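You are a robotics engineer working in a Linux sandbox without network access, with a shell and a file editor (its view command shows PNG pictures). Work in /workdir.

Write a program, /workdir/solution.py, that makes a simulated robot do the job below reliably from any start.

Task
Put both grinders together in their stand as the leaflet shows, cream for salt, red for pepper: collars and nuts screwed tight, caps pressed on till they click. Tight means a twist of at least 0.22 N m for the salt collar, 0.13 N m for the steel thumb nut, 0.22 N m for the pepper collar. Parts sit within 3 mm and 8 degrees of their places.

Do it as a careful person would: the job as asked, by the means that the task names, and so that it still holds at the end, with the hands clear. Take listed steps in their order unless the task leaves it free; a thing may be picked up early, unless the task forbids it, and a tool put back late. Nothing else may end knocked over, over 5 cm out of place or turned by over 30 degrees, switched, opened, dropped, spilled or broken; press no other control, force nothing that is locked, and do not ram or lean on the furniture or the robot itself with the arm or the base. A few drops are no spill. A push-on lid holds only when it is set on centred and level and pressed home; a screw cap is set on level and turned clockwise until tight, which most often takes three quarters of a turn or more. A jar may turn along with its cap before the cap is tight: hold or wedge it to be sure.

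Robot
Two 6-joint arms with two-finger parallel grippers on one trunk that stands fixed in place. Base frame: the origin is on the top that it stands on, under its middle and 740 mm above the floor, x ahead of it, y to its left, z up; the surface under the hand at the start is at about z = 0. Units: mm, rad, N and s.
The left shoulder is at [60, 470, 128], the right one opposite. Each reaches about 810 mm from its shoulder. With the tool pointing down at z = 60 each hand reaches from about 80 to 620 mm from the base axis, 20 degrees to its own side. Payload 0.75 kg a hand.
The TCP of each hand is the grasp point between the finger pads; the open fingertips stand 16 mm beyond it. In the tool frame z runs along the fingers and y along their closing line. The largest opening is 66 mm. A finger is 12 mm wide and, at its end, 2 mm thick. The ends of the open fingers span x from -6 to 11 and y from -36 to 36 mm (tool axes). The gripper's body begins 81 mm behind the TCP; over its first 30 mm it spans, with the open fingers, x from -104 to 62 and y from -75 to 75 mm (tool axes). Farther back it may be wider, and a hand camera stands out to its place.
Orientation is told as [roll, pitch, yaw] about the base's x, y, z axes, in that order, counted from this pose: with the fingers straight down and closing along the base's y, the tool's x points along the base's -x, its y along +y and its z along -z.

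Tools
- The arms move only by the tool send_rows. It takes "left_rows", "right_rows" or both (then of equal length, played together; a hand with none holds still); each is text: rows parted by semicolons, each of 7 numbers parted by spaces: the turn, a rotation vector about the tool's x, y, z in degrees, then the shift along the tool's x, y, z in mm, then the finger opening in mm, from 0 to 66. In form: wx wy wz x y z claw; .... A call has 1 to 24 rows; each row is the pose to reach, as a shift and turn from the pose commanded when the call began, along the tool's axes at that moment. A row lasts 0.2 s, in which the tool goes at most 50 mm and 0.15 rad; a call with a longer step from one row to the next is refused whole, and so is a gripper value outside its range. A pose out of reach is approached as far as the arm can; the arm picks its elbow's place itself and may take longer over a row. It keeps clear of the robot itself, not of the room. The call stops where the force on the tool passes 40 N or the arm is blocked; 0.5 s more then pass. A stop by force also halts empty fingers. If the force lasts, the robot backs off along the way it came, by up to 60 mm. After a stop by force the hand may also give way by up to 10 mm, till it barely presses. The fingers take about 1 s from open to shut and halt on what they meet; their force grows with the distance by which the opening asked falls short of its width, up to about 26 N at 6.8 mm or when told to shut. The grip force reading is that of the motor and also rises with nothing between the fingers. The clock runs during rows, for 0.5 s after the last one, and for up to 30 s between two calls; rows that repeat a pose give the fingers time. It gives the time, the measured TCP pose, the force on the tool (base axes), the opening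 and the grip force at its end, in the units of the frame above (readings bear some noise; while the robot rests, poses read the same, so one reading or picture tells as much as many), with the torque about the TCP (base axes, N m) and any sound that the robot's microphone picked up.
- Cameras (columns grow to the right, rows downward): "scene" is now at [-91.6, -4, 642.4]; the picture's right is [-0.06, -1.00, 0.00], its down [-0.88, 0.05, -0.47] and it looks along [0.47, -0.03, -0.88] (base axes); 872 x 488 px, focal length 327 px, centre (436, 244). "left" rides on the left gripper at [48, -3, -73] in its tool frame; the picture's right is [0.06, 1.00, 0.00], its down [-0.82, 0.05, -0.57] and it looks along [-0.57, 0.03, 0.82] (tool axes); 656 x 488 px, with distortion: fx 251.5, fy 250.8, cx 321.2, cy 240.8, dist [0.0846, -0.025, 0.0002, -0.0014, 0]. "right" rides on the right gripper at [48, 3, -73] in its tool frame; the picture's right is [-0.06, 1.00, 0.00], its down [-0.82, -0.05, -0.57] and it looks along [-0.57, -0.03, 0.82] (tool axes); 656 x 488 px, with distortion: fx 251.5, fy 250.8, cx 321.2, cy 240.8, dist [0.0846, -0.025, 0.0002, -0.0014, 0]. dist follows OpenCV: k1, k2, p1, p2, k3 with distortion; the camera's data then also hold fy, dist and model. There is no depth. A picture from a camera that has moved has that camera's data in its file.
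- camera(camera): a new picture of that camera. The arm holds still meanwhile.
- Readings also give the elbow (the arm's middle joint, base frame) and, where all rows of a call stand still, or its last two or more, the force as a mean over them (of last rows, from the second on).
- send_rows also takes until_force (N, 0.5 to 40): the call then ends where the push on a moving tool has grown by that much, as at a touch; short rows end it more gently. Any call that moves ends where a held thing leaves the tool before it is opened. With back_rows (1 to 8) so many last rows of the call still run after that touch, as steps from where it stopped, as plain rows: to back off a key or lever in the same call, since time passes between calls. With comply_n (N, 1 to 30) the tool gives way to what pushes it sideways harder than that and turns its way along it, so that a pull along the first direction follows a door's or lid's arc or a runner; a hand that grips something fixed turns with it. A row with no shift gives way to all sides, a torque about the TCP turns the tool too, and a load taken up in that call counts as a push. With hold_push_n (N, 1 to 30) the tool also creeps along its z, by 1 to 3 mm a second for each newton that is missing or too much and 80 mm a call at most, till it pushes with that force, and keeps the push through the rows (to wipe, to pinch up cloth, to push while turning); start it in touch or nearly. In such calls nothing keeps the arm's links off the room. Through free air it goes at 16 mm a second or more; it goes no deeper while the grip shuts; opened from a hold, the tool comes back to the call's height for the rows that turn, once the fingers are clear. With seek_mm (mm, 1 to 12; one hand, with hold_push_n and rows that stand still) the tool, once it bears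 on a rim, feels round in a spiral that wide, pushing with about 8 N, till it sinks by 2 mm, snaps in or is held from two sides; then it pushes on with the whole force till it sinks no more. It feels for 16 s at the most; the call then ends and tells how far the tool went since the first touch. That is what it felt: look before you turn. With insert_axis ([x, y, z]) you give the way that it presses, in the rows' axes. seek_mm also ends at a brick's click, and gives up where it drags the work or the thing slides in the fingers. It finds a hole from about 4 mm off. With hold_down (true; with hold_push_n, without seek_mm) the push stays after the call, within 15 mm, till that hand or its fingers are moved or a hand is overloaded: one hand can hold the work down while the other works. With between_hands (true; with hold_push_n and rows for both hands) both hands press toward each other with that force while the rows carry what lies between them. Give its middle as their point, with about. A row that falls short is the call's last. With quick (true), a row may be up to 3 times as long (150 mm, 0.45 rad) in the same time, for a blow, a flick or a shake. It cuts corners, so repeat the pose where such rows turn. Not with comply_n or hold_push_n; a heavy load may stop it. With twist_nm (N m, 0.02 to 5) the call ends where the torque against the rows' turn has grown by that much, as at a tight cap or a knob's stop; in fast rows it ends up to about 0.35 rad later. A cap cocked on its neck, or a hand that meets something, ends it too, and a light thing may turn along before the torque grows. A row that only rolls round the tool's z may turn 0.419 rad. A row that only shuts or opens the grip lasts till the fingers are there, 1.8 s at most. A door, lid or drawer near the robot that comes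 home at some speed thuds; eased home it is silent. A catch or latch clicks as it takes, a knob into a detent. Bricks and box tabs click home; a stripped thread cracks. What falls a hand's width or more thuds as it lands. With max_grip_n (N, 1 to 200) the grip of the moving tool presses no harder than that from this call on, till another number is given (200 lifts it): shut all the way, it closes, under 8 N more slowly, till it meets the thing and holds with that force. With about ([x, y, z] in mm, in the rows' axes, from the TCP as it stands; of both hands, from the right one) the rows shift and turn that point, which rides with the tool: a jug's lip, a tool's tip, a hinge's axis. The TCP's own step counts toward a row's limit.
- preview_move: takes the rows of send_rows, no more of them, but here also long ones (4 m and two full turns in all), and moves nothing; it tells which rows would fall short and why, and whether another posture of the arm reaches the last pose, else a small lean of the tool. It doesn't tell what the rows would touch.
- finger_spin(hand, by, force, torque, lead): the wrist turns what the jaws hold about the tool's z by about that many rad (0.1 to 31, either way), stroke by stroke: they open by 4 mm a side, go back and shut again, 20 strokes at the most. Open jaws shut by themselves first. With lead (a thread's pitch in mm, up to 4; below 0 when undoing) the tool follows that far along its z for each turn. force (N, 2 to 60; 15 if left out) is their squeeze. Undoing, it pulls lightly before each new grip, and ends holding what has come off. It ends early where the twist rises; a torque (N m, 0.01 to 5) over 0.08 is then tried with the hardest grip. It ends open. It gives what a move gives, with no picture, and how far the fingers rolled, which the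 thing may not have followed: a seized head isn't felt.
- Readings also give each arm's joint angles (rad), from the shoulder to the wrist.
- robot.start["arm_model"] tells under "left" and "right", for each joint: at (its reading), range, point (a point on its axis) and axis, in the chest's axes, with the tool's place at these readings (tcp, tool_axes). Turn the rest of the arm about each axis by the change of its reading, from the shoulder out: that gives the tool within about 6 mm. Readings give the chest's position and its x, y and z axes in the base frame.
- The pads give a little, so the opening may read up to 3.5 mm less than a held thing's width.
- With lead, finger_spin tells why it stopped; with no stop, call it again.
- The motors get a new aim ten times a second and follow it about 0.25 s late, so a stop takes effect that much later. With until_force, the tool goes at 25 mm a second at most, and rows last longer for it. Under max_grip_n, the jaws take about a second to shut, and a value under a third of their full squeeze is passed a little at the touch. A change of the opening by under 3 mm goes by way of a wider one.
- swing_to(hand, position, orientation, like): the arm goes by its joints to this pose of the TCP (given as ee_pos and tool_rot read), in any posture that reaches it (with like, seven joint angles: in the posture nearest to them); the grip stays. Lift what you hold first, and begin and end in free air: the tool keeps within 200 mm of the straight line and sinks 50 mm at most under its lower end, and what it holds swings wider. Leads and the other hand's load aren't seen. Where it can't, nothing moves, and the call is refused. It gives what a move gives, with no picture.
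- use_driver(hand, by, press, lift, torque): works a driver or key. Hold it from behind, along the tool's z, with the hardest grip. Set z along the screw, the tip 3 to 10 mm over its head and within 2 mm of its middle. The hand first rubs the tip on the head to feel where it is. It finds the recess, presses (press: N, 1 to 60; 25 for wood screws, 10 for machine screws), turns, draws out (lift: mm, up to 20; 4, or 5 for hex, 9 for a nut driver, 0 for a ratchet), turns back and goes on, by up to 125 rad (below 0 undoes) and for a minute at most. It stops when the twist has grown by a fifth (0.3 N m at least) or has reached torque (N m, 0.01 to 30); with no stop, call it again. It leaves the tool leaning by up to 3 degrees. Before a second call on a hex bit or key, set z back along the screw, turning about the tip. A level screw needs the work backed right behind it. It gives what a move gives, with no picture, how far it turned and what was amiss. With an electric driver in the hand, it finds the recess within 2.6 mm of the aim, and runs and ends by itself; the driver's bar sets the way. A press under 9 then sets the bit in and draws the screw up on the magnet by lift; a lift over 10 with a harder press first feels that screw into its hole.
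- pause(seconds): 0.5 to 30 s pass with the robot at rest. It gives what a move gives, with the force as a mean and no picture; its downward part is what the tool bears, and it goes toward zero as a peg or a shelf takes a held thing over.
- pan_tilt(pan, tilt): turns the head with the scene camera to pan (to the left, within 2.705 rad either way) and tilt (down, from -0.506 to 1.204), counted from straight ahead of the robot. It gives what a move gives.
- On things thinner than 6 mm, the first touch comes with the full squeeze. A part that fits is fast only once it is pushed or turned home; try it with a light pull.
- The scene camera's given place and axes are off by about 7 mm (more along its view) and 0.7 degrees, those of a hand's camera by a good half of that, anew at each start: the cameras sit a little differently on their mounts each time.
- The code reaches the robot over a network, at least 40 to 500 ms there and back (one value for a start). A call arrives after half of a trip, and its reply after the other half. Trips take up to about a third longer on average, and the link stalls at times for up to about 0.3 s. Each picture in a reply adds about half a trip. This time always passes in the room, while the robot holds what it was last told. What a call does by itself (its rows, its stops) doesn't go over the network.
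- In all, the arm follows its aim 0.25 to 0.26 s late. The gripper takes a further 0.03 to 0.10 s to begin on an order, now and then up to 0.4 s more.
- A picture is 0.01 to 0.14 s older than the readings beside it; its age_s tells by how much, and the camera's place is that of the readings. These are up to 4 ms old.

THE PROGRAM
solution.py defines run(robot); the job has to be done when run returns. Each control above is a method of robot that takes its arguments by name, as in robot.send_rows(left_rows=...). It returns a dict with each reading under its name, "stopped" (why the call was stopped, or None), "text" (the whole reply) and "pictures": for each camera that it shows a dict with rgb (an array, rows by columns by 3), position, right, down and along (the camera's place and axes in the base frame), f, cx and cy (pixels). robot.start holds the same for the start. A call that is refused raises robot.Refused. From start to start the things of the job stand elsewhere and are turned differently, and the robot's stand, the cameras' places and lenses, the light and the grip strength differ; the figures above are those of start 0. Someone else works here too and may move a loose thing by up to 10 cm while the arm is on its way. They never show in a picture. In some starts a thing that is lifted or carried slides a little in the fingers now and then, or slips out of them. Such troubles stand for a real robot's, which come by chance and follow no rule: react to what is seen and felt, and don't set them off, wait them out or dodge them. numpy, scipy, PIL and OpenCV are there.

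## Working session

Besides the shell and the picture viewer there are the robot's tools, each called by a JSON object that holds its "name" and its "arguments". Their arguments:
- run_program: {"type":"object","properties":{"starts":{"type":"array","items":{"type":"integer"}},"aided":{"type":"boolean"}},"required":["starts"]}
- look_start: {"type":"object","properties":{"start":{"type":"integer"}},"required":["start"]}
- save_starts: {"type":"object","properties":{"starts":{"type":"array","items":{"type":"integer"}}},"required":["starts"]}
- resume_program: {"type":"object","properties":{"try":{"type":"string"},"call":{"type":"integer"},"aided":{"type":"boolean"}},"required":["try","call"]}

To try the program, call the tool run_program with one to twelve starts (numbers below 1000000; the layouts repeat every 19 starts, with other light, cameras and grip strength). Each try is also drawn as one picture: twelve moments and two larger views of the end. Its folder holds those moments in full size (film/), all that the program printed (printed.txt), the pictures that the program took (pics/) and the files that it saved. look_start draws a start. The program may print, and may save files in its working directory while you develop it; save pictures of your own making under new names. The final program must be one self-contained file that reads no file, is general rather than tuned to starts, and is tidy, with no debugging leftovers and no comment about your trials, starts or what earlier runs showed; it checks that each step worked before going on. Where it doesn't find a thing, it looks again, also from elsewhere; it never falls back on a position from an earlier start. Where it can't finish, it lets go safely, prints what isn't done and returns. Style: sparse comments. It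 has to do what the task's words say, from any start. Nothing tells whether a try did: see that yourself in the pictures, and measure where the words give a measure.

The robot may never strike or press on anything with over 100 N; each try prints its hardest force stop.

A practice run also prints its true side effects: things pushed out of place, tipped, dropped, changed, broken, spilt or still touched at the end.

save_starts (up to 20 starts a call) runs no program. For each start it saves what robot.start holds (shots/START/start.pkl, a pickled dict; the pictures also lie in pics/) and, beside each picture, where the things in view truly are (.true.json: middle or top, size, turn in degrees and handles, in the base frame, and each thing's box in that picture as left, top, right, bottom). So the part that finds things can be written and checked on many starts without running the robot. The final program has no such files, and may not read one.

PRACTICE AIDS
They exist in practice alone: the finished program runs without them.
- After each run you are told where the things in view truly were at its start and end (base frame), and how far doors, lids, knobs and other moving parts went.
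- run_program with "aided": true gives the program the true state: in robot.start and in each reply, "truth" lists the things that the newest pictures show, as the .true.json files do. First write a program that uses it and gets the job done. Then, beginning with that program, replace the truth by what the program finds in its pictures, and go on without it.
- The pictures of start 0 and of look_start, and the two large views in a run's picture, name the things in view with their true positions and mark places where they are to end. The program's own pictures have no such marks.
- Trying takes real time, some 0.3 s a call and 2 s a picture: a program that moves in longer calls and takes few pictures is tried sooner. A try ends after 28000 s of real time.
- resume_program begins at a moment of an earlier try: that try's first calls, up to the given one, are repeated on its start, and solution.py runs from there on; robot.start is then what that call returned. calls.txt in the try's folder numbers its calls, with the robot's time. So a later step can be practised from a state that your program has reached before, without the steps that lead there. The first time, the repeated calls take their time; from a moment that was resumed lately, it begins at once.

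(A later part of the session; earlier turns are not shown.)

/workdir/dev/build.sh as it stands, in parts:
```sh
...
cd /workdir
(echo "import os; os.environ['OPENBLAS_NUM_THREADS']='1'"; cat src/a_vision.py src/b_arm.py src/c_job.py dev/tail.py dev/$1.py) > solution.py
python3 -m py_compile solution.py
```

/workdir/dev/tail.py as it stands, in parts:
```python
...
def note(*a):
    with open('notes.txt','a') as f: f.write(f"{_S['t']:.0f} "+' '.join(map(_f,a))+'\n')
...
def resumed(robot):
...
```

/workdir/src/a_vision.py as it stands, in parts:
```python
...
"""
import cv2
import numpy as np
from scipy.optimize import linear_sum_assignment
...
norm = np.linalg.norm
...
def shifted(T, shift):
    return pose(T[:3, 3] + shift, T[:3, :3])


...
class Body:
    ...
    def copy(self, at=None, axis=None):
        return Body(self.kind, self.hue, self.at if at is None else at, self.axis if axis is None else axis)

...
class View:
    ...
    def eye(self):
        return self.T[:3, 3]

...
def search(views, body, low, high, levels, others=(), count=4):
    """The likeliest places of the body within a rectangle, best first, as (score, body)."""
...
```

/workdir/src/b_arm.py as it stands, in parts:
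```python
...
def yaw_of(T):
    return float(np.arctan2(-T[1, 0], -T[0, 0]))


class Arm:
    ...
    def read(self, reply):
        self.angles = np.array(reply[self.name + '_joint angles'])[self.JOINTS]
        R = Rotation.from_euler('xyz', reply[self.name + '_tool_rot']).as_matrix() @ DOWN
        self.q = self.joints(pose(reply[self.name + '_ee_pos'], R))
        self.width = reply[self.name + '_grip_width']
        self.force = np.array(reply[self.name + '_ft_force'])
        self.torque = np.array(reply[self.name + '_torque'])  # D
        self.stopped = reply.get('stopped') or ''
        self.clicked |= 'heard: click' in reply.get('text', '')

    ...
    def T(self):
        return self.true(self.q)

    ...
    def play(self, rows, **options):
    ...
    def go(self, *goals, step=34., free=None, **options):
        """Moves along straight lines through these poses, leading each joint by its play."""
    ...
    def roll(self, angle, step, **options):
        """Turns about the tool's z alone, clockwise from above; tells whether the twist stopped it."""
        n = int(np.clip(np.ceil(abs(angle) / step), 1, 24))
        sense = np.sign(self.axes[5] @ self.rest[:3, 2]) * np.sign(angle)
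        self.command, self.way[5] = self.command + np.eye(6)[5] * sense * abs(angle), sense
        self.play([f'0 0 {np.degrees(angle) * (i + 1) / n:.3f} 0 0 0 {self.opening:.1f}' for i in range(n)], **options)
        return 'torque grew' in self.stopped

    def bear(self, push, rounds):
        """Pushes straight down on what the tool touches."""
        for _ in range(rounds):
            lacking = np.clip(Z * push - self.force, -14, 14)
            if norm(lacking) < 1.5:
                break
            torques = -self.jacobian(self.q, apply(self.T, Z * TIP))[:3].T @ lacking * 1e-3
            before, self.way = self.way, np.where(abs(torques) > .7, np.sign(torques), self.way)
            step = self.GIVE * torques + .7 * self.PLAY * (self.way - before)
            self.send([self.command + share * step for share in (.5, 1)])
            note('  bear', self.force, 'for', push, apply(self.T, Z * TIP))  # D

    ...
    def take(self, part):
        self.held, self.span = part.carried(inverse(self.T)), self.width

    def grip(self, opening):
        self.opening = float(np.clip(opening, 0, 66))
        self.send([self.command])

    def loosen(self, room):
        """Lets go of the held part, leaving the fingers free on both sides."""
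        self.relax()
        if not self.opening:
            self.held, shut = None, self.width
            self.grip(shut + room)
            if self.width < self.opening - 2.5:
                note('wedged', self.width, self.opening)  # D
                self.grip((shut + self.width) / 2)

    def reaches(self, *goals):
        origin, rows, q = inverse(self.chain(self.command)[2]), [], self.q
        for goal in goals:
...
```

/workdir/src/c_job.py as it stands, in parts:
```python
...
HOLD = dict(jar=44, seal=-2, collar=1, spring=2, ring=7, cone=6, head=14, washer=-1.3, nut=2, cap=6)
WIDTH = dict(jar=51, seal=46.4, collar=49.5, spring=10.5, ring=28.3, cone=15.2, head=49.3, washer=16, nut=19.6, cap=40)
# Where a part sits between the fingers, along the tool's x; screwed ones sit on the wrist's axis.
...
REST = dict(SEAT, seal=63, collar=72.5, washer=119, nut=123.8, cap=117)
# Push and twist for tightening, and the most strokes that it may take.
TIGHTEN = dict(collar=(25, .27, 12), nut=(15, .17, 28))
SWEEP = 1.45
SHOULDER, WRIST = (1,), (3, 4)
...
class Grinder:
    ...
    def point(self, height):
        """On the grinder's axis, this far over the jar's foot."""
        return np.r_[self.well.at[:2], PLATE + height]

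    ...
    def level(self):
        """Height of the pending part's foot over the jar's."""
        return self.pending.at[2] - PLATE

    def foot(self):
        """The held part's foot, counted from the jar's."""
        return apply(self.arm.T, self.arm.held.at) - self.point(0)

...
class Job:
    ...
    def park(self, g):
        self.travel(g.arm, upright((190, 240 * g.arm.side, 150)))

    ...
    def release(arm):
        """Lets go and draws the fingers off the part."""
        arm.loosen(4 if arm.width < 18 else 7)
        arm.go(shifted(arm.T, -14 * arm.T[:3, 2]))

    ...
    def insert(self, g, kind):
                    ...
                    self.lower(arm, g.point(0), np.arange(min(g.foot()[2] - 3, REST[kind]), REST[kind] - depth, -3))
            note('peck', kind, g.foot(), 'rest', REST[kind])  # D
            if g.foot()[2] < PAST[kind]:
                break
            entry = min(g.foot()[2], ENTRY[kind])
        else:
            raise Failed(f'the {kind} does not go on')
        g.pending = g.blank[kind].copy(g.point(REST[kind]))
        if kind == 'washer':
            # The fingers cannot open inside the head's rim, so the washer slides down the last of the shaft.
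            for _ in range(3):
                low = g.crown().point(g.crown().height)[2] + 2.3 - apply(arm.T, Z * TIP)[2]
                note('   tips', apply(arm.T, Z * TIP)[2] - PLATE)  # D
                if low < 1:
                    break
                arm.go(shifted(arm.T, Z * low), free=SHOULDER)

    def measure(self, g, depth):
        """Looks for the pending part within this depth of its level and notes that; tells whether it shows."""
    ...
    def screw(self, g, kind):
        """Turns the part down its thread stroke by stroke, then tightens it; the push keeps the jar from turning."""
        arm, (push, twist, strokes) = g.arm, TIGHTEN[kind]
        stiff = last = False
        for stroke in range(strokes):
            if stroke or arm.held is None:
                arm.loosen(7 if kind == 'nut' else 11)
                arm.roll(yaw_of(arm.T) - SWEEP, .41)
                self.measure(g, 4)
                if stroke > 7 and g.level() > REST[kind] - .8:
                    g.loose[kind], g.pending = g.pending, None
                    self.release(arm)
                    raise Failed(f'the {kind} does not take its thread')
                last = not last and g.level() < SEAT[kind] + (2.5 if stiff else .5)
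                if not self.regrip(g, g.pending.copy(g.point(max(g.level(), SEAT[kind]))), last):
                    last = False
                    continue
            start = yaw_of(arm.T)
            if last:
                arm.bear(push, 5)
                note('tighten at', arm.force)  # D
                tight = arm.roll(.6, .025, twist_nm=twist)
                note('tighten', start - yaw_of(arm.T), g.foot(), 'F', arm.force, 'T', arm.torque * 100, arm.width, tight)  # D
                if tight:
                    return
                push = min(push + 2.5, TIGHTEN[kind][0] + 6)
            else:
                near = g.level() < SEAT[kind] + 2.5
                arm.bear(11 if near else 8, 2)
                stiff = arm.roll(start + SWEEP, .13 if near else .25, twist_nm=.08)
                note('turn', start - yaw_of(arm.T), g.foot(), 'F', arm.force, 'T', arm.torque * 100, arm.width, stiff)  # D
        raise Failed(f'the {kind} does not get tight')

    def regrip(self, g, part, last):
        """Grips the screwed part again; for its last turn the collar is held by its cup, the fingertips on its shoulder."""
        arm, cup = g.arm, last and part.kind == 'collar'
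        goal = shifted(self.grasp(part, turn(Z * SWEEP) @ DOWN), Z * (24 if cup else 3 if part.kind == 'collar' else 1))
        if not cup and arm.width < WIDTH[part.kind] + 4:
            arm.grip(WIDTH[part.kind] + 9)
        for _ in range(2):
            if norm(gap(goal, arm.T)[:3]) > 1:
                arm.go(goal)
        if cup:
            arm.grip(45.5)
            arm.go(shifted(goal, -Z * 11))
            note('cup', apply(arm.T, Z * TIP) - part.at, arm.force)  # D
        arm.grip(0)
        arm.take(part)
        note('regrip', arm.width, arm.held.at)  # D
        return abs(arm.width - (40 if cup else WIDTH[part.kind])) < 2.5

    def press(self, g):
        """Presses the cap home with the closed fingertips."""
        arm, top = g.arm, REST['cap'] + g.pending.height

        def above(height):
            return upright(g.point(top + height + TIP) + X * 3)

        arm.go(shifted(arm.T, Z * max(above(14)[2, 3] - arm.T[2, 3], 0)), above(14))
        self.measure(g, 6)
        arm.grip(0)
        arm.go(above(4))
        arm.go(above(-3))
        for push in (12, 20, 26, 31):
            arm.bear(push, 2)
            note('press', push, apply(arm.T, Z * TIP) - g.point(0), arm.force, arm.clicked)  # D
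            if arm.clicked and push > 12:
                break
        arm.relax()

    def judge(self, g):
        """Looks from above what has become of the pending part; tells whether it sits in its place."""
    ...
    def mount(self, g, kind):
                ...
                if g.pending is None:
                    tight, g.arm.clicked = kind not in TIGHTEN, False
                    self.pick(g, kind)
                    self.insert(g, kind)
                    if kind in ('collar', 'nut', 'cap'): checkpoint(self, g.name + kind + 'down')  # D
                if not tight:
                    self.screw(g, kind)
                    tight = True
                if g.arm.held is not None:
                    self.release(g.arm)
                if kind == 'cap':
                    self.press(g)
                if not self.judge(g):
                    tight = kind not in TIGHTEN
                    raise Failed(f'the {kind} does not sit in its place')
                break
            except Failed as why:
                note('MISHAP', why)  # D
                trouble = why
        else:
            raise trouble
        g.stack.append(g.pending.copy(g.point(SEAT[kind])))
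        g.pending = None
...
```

```bash
cd /workdir; python3 - <<'E'
p='src/b_arm.py'; s=open(p).read()
s=s.replace("""self.clicked |= 'heard: click' in reply.get('text', '')""","""self.clicked |= bool(re.search('heard:.*(snap|click)', reply.get('text', '')))""")
open(p,'w').write(s)
p='src/a_vision.py'; s=open(p).read()
s=s.replace('import cv2\n','import re\n\nimport cv2\n',1)
open(p,'w').write(s)
p='src/c_job.py'; s=open(p).read()
s=s.replace("nut=19.6, cap=40)","nut=19.6, cap=39.3)")
s=s.replace("""                if g.arm.held is not None:
                    self.release(g.arm)
                if kind == 'cap':
                    self.press(g)
                if not self.judge(g):
                    tight = kind not in TIGHTEN
""","""                if g.arm.held is not None:
                    self.release(g.arm)
                if kind == 'cap' and not g.arm.clicked:
                    self.press(g)
                if not self.judge(g):
                    tight, g.arm.clicked = kind not in TIGHTEN, False
""")
s=s.replace("""        if kind == 'washer':
            # The fingers""","""        if kind == 'cap' and not arm.clicked:
            arm.bear(15, 3)
        if kind == 'washer':
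            # The fingers""")
s=s.replace("if arm.clicked and push > 12:","if arm.clicked:")
open(p,'w').write(s)
E
cat > dev/x8.py <<'E'
def steps(arm,d,n,tag):
    a0=arm.q[5]; out=[]
    for i in range(n):
        sense = np.sign(arm.axes[5] @ arm.rest[:3, 2]) * np.sign(d)
        arm.command, arm.way[5] = arm.command + np.eye(6)[5] * sense * abs(d), sense
        arm.play([f'0 0 {np.degrees(d):.3f} 0 0 0 0']*3)
        out.append(f'{abs(arm.q[5]-a0):.3f}:{arm.torque[2]*100:.0f}/{arm.force[2]:.0f}/{arm.width:.1f}')
    note(tag,*out)
def run(robot):
    robot,job=resumed(robot)
    g=job.grinders[0]; arm=g.arm; kind='nut'
    g.pending=g.blank[kind].copy(g.point(REST[kind]))
    def again():
        arm.loosen(7); arm.roll(yaw_of(arm.T)-SWEEP,.41); job.measure(g,4); job.regrip(g,g.pending.copy(g.point(g.level())),False)
    arm.bear(8,2); arm.roll(yaw_of(arm.T)+SWEEP,.25)
    for i in range(20):
        again()
        if i==7:
            arm.bear(6,2); steps(arm,.04,7,'light'); arm.bear(26,9); steps(arm,.04,10,'heavy')
            arm.roll(yaw_of(arm.T)+SWEEP,.25); continue
        near=g.level()<120
        arm.bear(11 if near else 8,2)
        start=yaw_of(arm.T)
        stiff=arm.roll(start+SWEEP,.13 if near else .3,twist_nm=.08)
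        note('turn',start-yaw_of(arm.T),arm.force,arm.torque*100,stiff)
        if stiff and near: break
    again(); arm.bear(26,9); steps(arm,.02,24,'tight'); steps(arm,-.02,20,'undo')
    again(); arm.bear(34,9); steps(arm,.03,26,'tight2'); steps(arm,-.02,20,'undo2')
    arm.loosen(7); job.release(arm); job.park(g)
E
dev/build.sh x8
```

```text
(no output)
```

{"name": "resume_program", "arguments": {"try": "runs/017_start0", "call": 399}}

```text
start 0: the program ran to its end; ended at 941 s after 276 calls; force stops 0; side effects: none; picture: runs/019_start0/film.png
truly, at the start (base frame, mm): grinder stand middle [167.0, -5.0, 15.0], turned -93.0 degrees; rock salt jar middle [243.0, 328.0, 43.0], turned -88.0 degrees; jar seal middle [148.0, 325.0, 13.0], turned -88.0 degrees; burr spring middle [62.0, 165.0, 9.0], turned -88.0 degrees; ring burr middle [137.0, 167.0, 11.0], turned -88.0 degrees; cone burr middle [98.0, 206.0, 11.0], turned -88.0 degrees; salt twist head middle [247.0, 172.0, 21.0], turned -88.0 degrees; nylon washer middle [60.0, 245.0, 13.0], turned -88.0 degrees; peppercorn jar middle [247.0, -349.0, 43.0], turned -91.0 degrees; jar seal middle [152.0, -347.0, 13.0], turned -91.0 degrees; ring burr middle [139.0, -189.0, 11.0], turned -91.0 degrees; cone burr middle [101.0, -228.0, 11.0], turned -91.0 degrees; pepper twist head middle [249.0, -193.0, 21.0], turned -91.0 degrees; nylon washer middle [63.0, -268.0, 13.0], turned -91.0 degrees; salt collar middle [245.0, 250.0, 34.0], turned -88.0 degrees; steel thumb nut middle [58.0, 323.0, 10.0], turned -88.0 degrees
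truly, at the end (base frame, mm): grinder stand middle [168.0, -4.0, 15.0], turned -94.0 degrees; rock salt jar middle [180.0, 48.0, 51.0], turned 117.0 degrees; salt twist head middle [180.0, 48.0, 112.0], turned 149.0 degrees; nylon washer middle [180.0, 48.0, 128.0], turned 150.0 degrees; peppercorn jar middle [247.0, -349.0, 43.0], turned -91.0 degrees; jar seal middle [152.0, -347.0, 13.0], turned -91.0 degrees; ring burr middle [139.0, -189.0, 11.0], turned -91.0 degrees; cone burr middle [101.0, -228.0, 11.0], turned -91.0 degrees; pepper twist head middle [249.0, -193.0, 21.0], turned -91.0 degrees; nylon washer middle [63.0, -268.0, 13.0], turned -91.0 degrees; salt collar middle [180.0, 48.0, 108.0], turned -54.0 degrees; steel thumb nut middle [180.0, 48.0, 135.0], turned -68.0 degrees; salt dust cap middle [160.0, 247.0, 15.0], turned -88.0 degrees; pepper collar middle [248.0, -271.0, 34.0], turned -91.0 degrees; steel thumb nut middle [62.0, -346.0, 10.0], turned -91.0 degrees; pepper dust cap middle [163.0, -269.0, 15.0], turned -91.0 degrees
```

```bash
cd /workdir; cat runs/019_start0/printed.txt; grep -v "  go" runs/019_start0/notes.txt | grep -v preview | tail -n +30 | cut -c1-700
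```

```text
623   bear [-1.0  0.3  8.2] for 8 [176.8  46.0 136.4]
626 turn 2.89 [0.1 3.2 7.4] [-12.0  -3.0   2.0] False
630 measure salt nut [ -0.1   0.1 121.1] ax[-1.4  1.0] 0.69 group 0.49 [ 0.0  0.0 -0.8] seat 118
632 regrip 19.60 [-0.3 -0.0 19.8]
633   bear [-0.1  0.2  5.2] for 8 [176.7  46.8 135.8]
634   bear [-0.5 -2.1  7.9] for 8 [176.7  46.9 135.8]
637 turn 2.90 [ 1.0 -1.2  9.0] [ 5.0 -2.0  3.0] False
642 measure salt nut [ -0.1   0.0 120.1] ax[-1.6  1.2] 0.68 group 0.47 [ 0.0  0.8 -0.8] seat 118
644 regrip 19.80 [-0.1 -0.1 20.2]
645   bear [0.2 2.3 4.2] for 6 [176.8  47.4 135.2]
646   bear [ 1.1 -1.7  6.9] for 6 [176.9  47.6 135.2]
656 light 0.033:3/7/19.8 0.076:4/8/19.8 0.114:2/8/19.8 0.155:2/8/19.8 0.195:5/9/19.8 0.237:2/8/19.8 0.275:3/10/19.8
657   bear [ 0.4  0.5 12.6] for 26 [176.6  47.5 132.4]
658   bear [ 0.3 -2.1 18.1] for 26 [176.7  47.9 128.7]
659   bear [ 0.6  0.0 22.4] for 26 [176.6  47.7 128.6]
661   bear [ 0.9 -0.3 26.7] for 26 [176.7  47.6 128.5]
675 heavy 0.037:4/27/19.2 0.070:11/23/19.2 0.111:12/27/19.2 0.146:13/25/19.2 0.192:6/26/19.2 0.231:8/24/19.2 0.270:7/27/19.2 0.305:10/23/19.2 0.351:11/27/19.2 0.395:13/22/19.2
679 wedged 22.00 26.00
683 measure salt nut [ -0.1   0.2 120.6] ax[-0.4 -1.6] 0.63 group 0.48 [ 0.8 -2.4  0.8] seat 118
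692 regrip 19.20 [-0.9 -1.1 19.9]
694   bear [-0.8  1.0  3.8] for 8 [176.3  44.6 135.4]
695   bear [-0.3  0.0 10.1] for 8 [175.6  44.8 135.0]
698 turn 2.89 [-0.6  1.6  8.9] [0.0 1.0 3.0] False
702 measure salt nut [ -0.1  -0.3 119.2] ax[-1.7  0.3] 0.68 group 0.49 [-0.8  3.2 -2.4] seat 118
706 regrip 19.80 [-0.4 -0.6 20.0]
708   bear [ 0.3 -0.8 11.2] for 11 [176.3  47.7 134.1]
713 turn 2.89 [ 0.3 -0.1  4.6] [0.0 0.0 0.0] False
718 measure salt nut [ -0.1   0.2 119.8] ax[-1.9  0.7] 0.67 group 0.47 [-0.8 -1.6  1.6] seat 118
719 regrip 19.20 [-0.4 -0.3 19.4]
721   bear [ 0.4 -0.6 10.9] for 11 [175.9  46.2 134.1]
726 turn 2.89 [-0.2  1.7  8.1] [6.0 1.0 3.0] False
730 measure salt nut [ -0.2  -0.1 119.8] ax[3.0 1.7] 0.62 group 0.49 [0.0 0.0 0.0] seat 118
733 regrip 19.80 [-0.8  0.2 20.5]
735   bear [ 0.2 -1.2  9.0] for 11 [176.0  46.7 135.1]
736   bear [ 0.2 -1.4 11.5] for 11 [176.0  46.6 135.0]
741 turn 2.89 [-1.0  2.4  8.2] [-8.0 -4.0  3.0] False
746 measure salt nut [ -0.5  -0.3 119.0] ax[2.8 1.8] 0.63 group 0.51 [ 0.0  0.8 -1.6] seat 118
750 regrip 19.80 [-1.1 -0.1 19.4]
751   bear [-0.5  1.1  5.1] for 11 [177.0  45.6 133.5]
752   bear [-0.6  1.2  6.9] for 11 [176.8  45.5 133.4]
758 turn 2.89 [0.6 2.5 6.2] [ 0.0 -6.0  3.0] False
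762 measure salt nut [ -0.6  -0.2 117.7] ax[1.4 2.3] 0.57 group 0.43 [ 0.0  0.0 -2.4] seat 118
765 regrip 19.20 [-0.8 -0.0 20.1]
766   bear [-0.4  0.7  4.5] for 11 [176.9  45.9 132.7]
767   bear [-0.6  2.0 11.2] for 11 [176.6  46.5 131.9]
770 STOP stopped in row 8 (left hand): the torque grew by the amount asked; the commanded pose is n F [0.2 1.7 0.0] T [-5.0  2.0 -8.0]
771 turn 0.83 [ 0.0 -1.5  2.0] [16.0  3.0  1.0] True
774 measure salt nut [ -0.1   0.3 117.7] ax[-2.2  0.5] 0.69 group 0.45 [-0.8 -0.8  0.8] seat 118
777 regrip 19.80 [-0.5  0.0 20.1]
779   bear [0.1 1.4 9.4] for 26 [176.4  45.9 132.6]
780   bear [ 1.0 -1.2 15.7] for 26 [176.3  46.7 128.7]
781   bear [-1.0 -0.9 21.3] for 26 [176.4  46.6 128.5]
782   bear [ 0.0 -1.8 28.5] for 26 [176.4  46.5 128.3]
784   bear [ 0.1 -0.6 18.4] for 26 [176.5  46.4 128.4]
785   bear [-0.3  1.7 26.8] for 26 [176.3  46.5 128.3]
786   bear [ 1.2 -3.0 29.8] for 26 [176.4  46.5 128.2]
787   bear [-0.1  0.0 19.3] for 26 [176.4  46.5 128.3]
788   bear [-0.9  1.3 28.4] for 26 [176.3  46.4 128.2]
822 tight 0.004:8/31/19.6 0.018:16/32/19.6 0.037:12/28/19.6 0.051:13/28/19.6 0.072:21/28/19.6 0.097:17/33/19.6 0.110:14/25/19.6 0.131:19/30/19.6 0.149:20/25/19.6 0.176:16/32/19.4 0.201:16/33/19.2 0.215:14/28/19.2 0.233:20/29/19.2 0.249:22/29/19.2 0.267:22/29/19.2 0.288:28/29/19.2 0.311:22/25/19.2 0.329:17/32/19.2 0.348:22/26/19.2 0.371:22/32/19.2 0.386:24/28/19.2 0.410:25/32/19.2 0.427:24/27/19.2 0.449:28/31/19.2
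850 undo 0.007:1/26/19.2 0.004:-7/32/19.2 0.007:-16/32/19.2 0.028:-21/26/19.2 0.048:-18/31/19.2 0.066:-22/31/19.2 0.081:-15/29/19.2 0.103:-24/32/19.2 0.123:-21/30/19.2 0.141:-20/30/19.2 0.165:-22/28/19.2 0.182:-16/33/19.2 0.200:-24/30/19.2 0.221:-24/25/19.2 0.240:-24/32/19.2 0.259:-20/32/19.2 0.279:-23/32/19.2 0.297:-22/33/19.2 0.327:-13/27/19.2 0.354:-13/32/19.2
853 measure salt nut [ -0.4  -0.5 118.1] ax[-0.1  3.1] 0.58 group 0.52 [0.0 1.6 0.0] seat 118
857 regrip 19.20 [-1.4  0.1 20.9]
858   bear [ 1.2 -1.9  9.9] for 34 [176.1  45.9 133.2]
860   bear [ 0.9 -1.3 13.4] for 34 [176.0  45.7 130.9]
861   bear [ 0.4 -1.3 23.5] for 34 [176.5  45.6 128.7]
862   bear [-0.3 -0.6 29.5] for 34 [176.5  45.5 128.6]
863   bear [ 0.2  1.1 32.2] for 34 [176.4  45.5 128.6]
864   bear [-1.7  1.3 37.8] for 34 [176.5  45.3 128.6]
866   bear [ 2.0 -4.2 27.6] for 34 [176.5  45.4 128.6]
867   bear [-1.4  3.4 35.8] for 34 [176.5  45.3 128.5]
868   bear [ 0.0  0.0 28.4] for 34 [176.5  45.3 128.6]
904 tight2 0.012:10/30/19.2 0.038:17/31/19.2 0.057:21/30/19.2 0.083:30/30/19.2 0.115:23/29/19.2 0.138:30/31/19.2 0.163:35/30/19.2 0.189:39/30/19.2 0.225:30/30/19.2 0.251:35/30/19.2 0.287:36/30/19.2 0.317:33/28/19.2 0.341:33/31/19.2 0.377:35/28/19.2 0.404:37/28/19.2 0.434:38/30/19.2 0.461:38/30/19.2 0.493:36/30/19.2 0.522:38/28/19.2 0.561:30/27/19.2 0.589:29/28/19.2 0.620:30/26/19.2 0.655:26/28/19.2 0.680:30/29/19.2 0.707:30/29/19.2 0.735:33/29/19.2
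932 undo2 0.010:9/28/19.2 0.010:-4/33/19.2 0.003:-12/27/19.2 0.012:-19/30/19.2 0.026:-21/30/19.2 0.045:-26/29/19.2 0.065:-24/32/19.2 0.086:-18/28/19.2 0.103:-24/32/19.2 0.124:-23/27/19.2 0.143:-26/26/19.2 0.162:-25/32/19.2 0.182:-26/32/19.2 0.205:-30/26/19.2 0.225:-25/24/19.2 0.244:-25/25/19.2 0.264:-24/29/19.2 0.285:-24/30/19.2 0.302:-27/29/19.2 0.321:-29/29/19.2
```

```bash
cd /workdir; python3 - <<'E'
p='src/b_arm.py'; s=open(p).read()
s=s.replace("""                self.grip((shut + self.width) / 2)
""","""                self.grip((shut + self.width) / 2)
                self.go(shifted(self.T, -6 * self.T[:3, 2]))
                self.grip(shut + room)
""")
s=s.replace("if norm(lacking) < 1.5:","if norm(lacking) < 1 + .08 * push:")
s=s.replace("""np.array(reply[self.name + '_torque'])  # D""","""np.array(reply[self.name + '_torque'])""")
open(p,'w').write(s)
p='src/c_job.py'; s=open(p).read()
s=s.replace("""# Push and twist for tightening, and the most strokes that it may take.
TIGHTEN = dict(collar=(25, .27, 12), nut=(15, .17, 28))
""","""# Twist for tightening, rad a row while doing so, and the most strokes that it may take.
# Under the push the fingertips slide down the nut onto the head, whose drag takes up to 0.11 N m of the twist.
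TIGHTEN = dict(collar=(.27, .025, 12), nut=(.29, .04, 28))
PUSH = 28
""")
s=s.replace("arm, (push, twist, strokes) = g.arm, TIGHTEN[kind]","arm, (twist, step, strokes) = g.arm, TIGHTEN[kind]")
s=s.replace("""                arm.bear(push, 5)
                note('tighten at', arm.force)  # D
                tight = arm.roll(.6, .025, twist_nm=twist)
                note('tighten', start - yaw_of(arm.T), g.foot(), 'F', arm.force, 'T', arm.torque * 100, arm.width, tight)  # D
                if tight:
                    return
                push = min(push + 2.5, TIGHTEN[kind][0] + 6)
""","""                arm.bear(PUSH, 7)
                note('tighten at', arm.force)  # D
                tight = arm.roll(24 * step, step, twist_nm=twist)
                note('tighten', start - yaw_of(arm.T), g.foot(), 'F', arm.force, 'T', arm.torque * 100, arm.width, tight)  # D
                if tight or arm.torque[2] > twist + .02:
                    return
""")
s=s.replace("Z * (24 if cup else 3 if part.kind == 'collar' else 1))","Z * (24 if cup else 3 if part.kind == 'collar' else 1 - last))")
open(p,'w').write(s)
E
dev/build.sh x6; sed -n '/def screw/,/def press/p' src/c_job.py
```

```text
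    def screw(self, g, kind):
        """Turns the part down its thread stroke by stroke, then tightens it; the push keeps the jar from turning."""
        arm, (twist, step, strokes) = g.arm, TIGHTEN[kind]
        stiff = last = False
        for stroke in range(strokes):
            if stroke or arm.held is None:
                arm.loosen(7 if kind == 'nut' else 11)
                arm.roll(yaw_of(arm.T) - SWEEP, .41)
                self.measure(g, 4)
                if stroke > 7 and g.level() > REST[kind] - .8:
                    g.loose[kind], g.pending = g.pending, None
                    self.release(arm)
                    raise Failed(f'the {kind} does not take its thread')
                last = not last and g.level() < SEAT[kind] + (2.5 if stiff else .5)
                if not self.regrip(g, g.pending.copy(g.point(max(g.level(), SEAT[kind]))), last):
                    last = False
                    continue
            start = yaw_of(arm.T)
            if last:
                arm.bear(PUSH, 7)
                note('tighten at', arm.force)  # D
                tight = arm.roll(24 * step, step, twist_nm=twist)
                note('tighten', start - yaw_of(arm.T), g.foot(), 'F', arm.force, 'T', arm.torque * 100, arm.width, tight)  # D
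                if tight or arm.torque[2] > twist + .02:
                    return
            else:
                near = g.level() < SEAT[kind] + 2.5
                arm.bear(11 if near else 8, 2)
                stiff = arm.roll(start + SWEEP, .13 if near else .25, twist_nm=.08)
                note('turn', start - yaw_of(arm.T), g.foot(), 'F', arm.force, 'T', arm.torque * 100, arm.width, stiff)  # D
        raise Failed(f'the {kind} does not get tight')

    def regrip(self, g, part, last):
        """Grips the screwed part again; for its last turn the collar is held by its cup, the fingertips on its shoulder."""
        arm, cup = g.arm, last and part.kind == 'collar'
        goal = shifted(self.grasp(part, turn(Z * SWEEP) @ DOWN), Z * (24 if cup else 3 if part.kind == 'collar' else 1 - last))
        if not cup and arm.width < WIDTH[part.kind] + 4:
            arm.grip(WIDTH[part.kind] + 9)
        for _ in range(2):
            if norm(gap(goal, arm.T)[:3]) > 1:
                arm.go(goal)
        if cup:
            arm.grip(45.5)
            arm.go(shifted(goal, -Z * 11))
            note('cup', apply(arm.T, Z * TIP) - part.at, arm.force)  # D
        arm.grip(0)
        arm.take(part)
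        note('regrip', arm.width, arm.held.at)  # D
        return abs(arm.width - (40 if cup else WIDTH[part.kind])) < 2.5

    def press(self, g):
```

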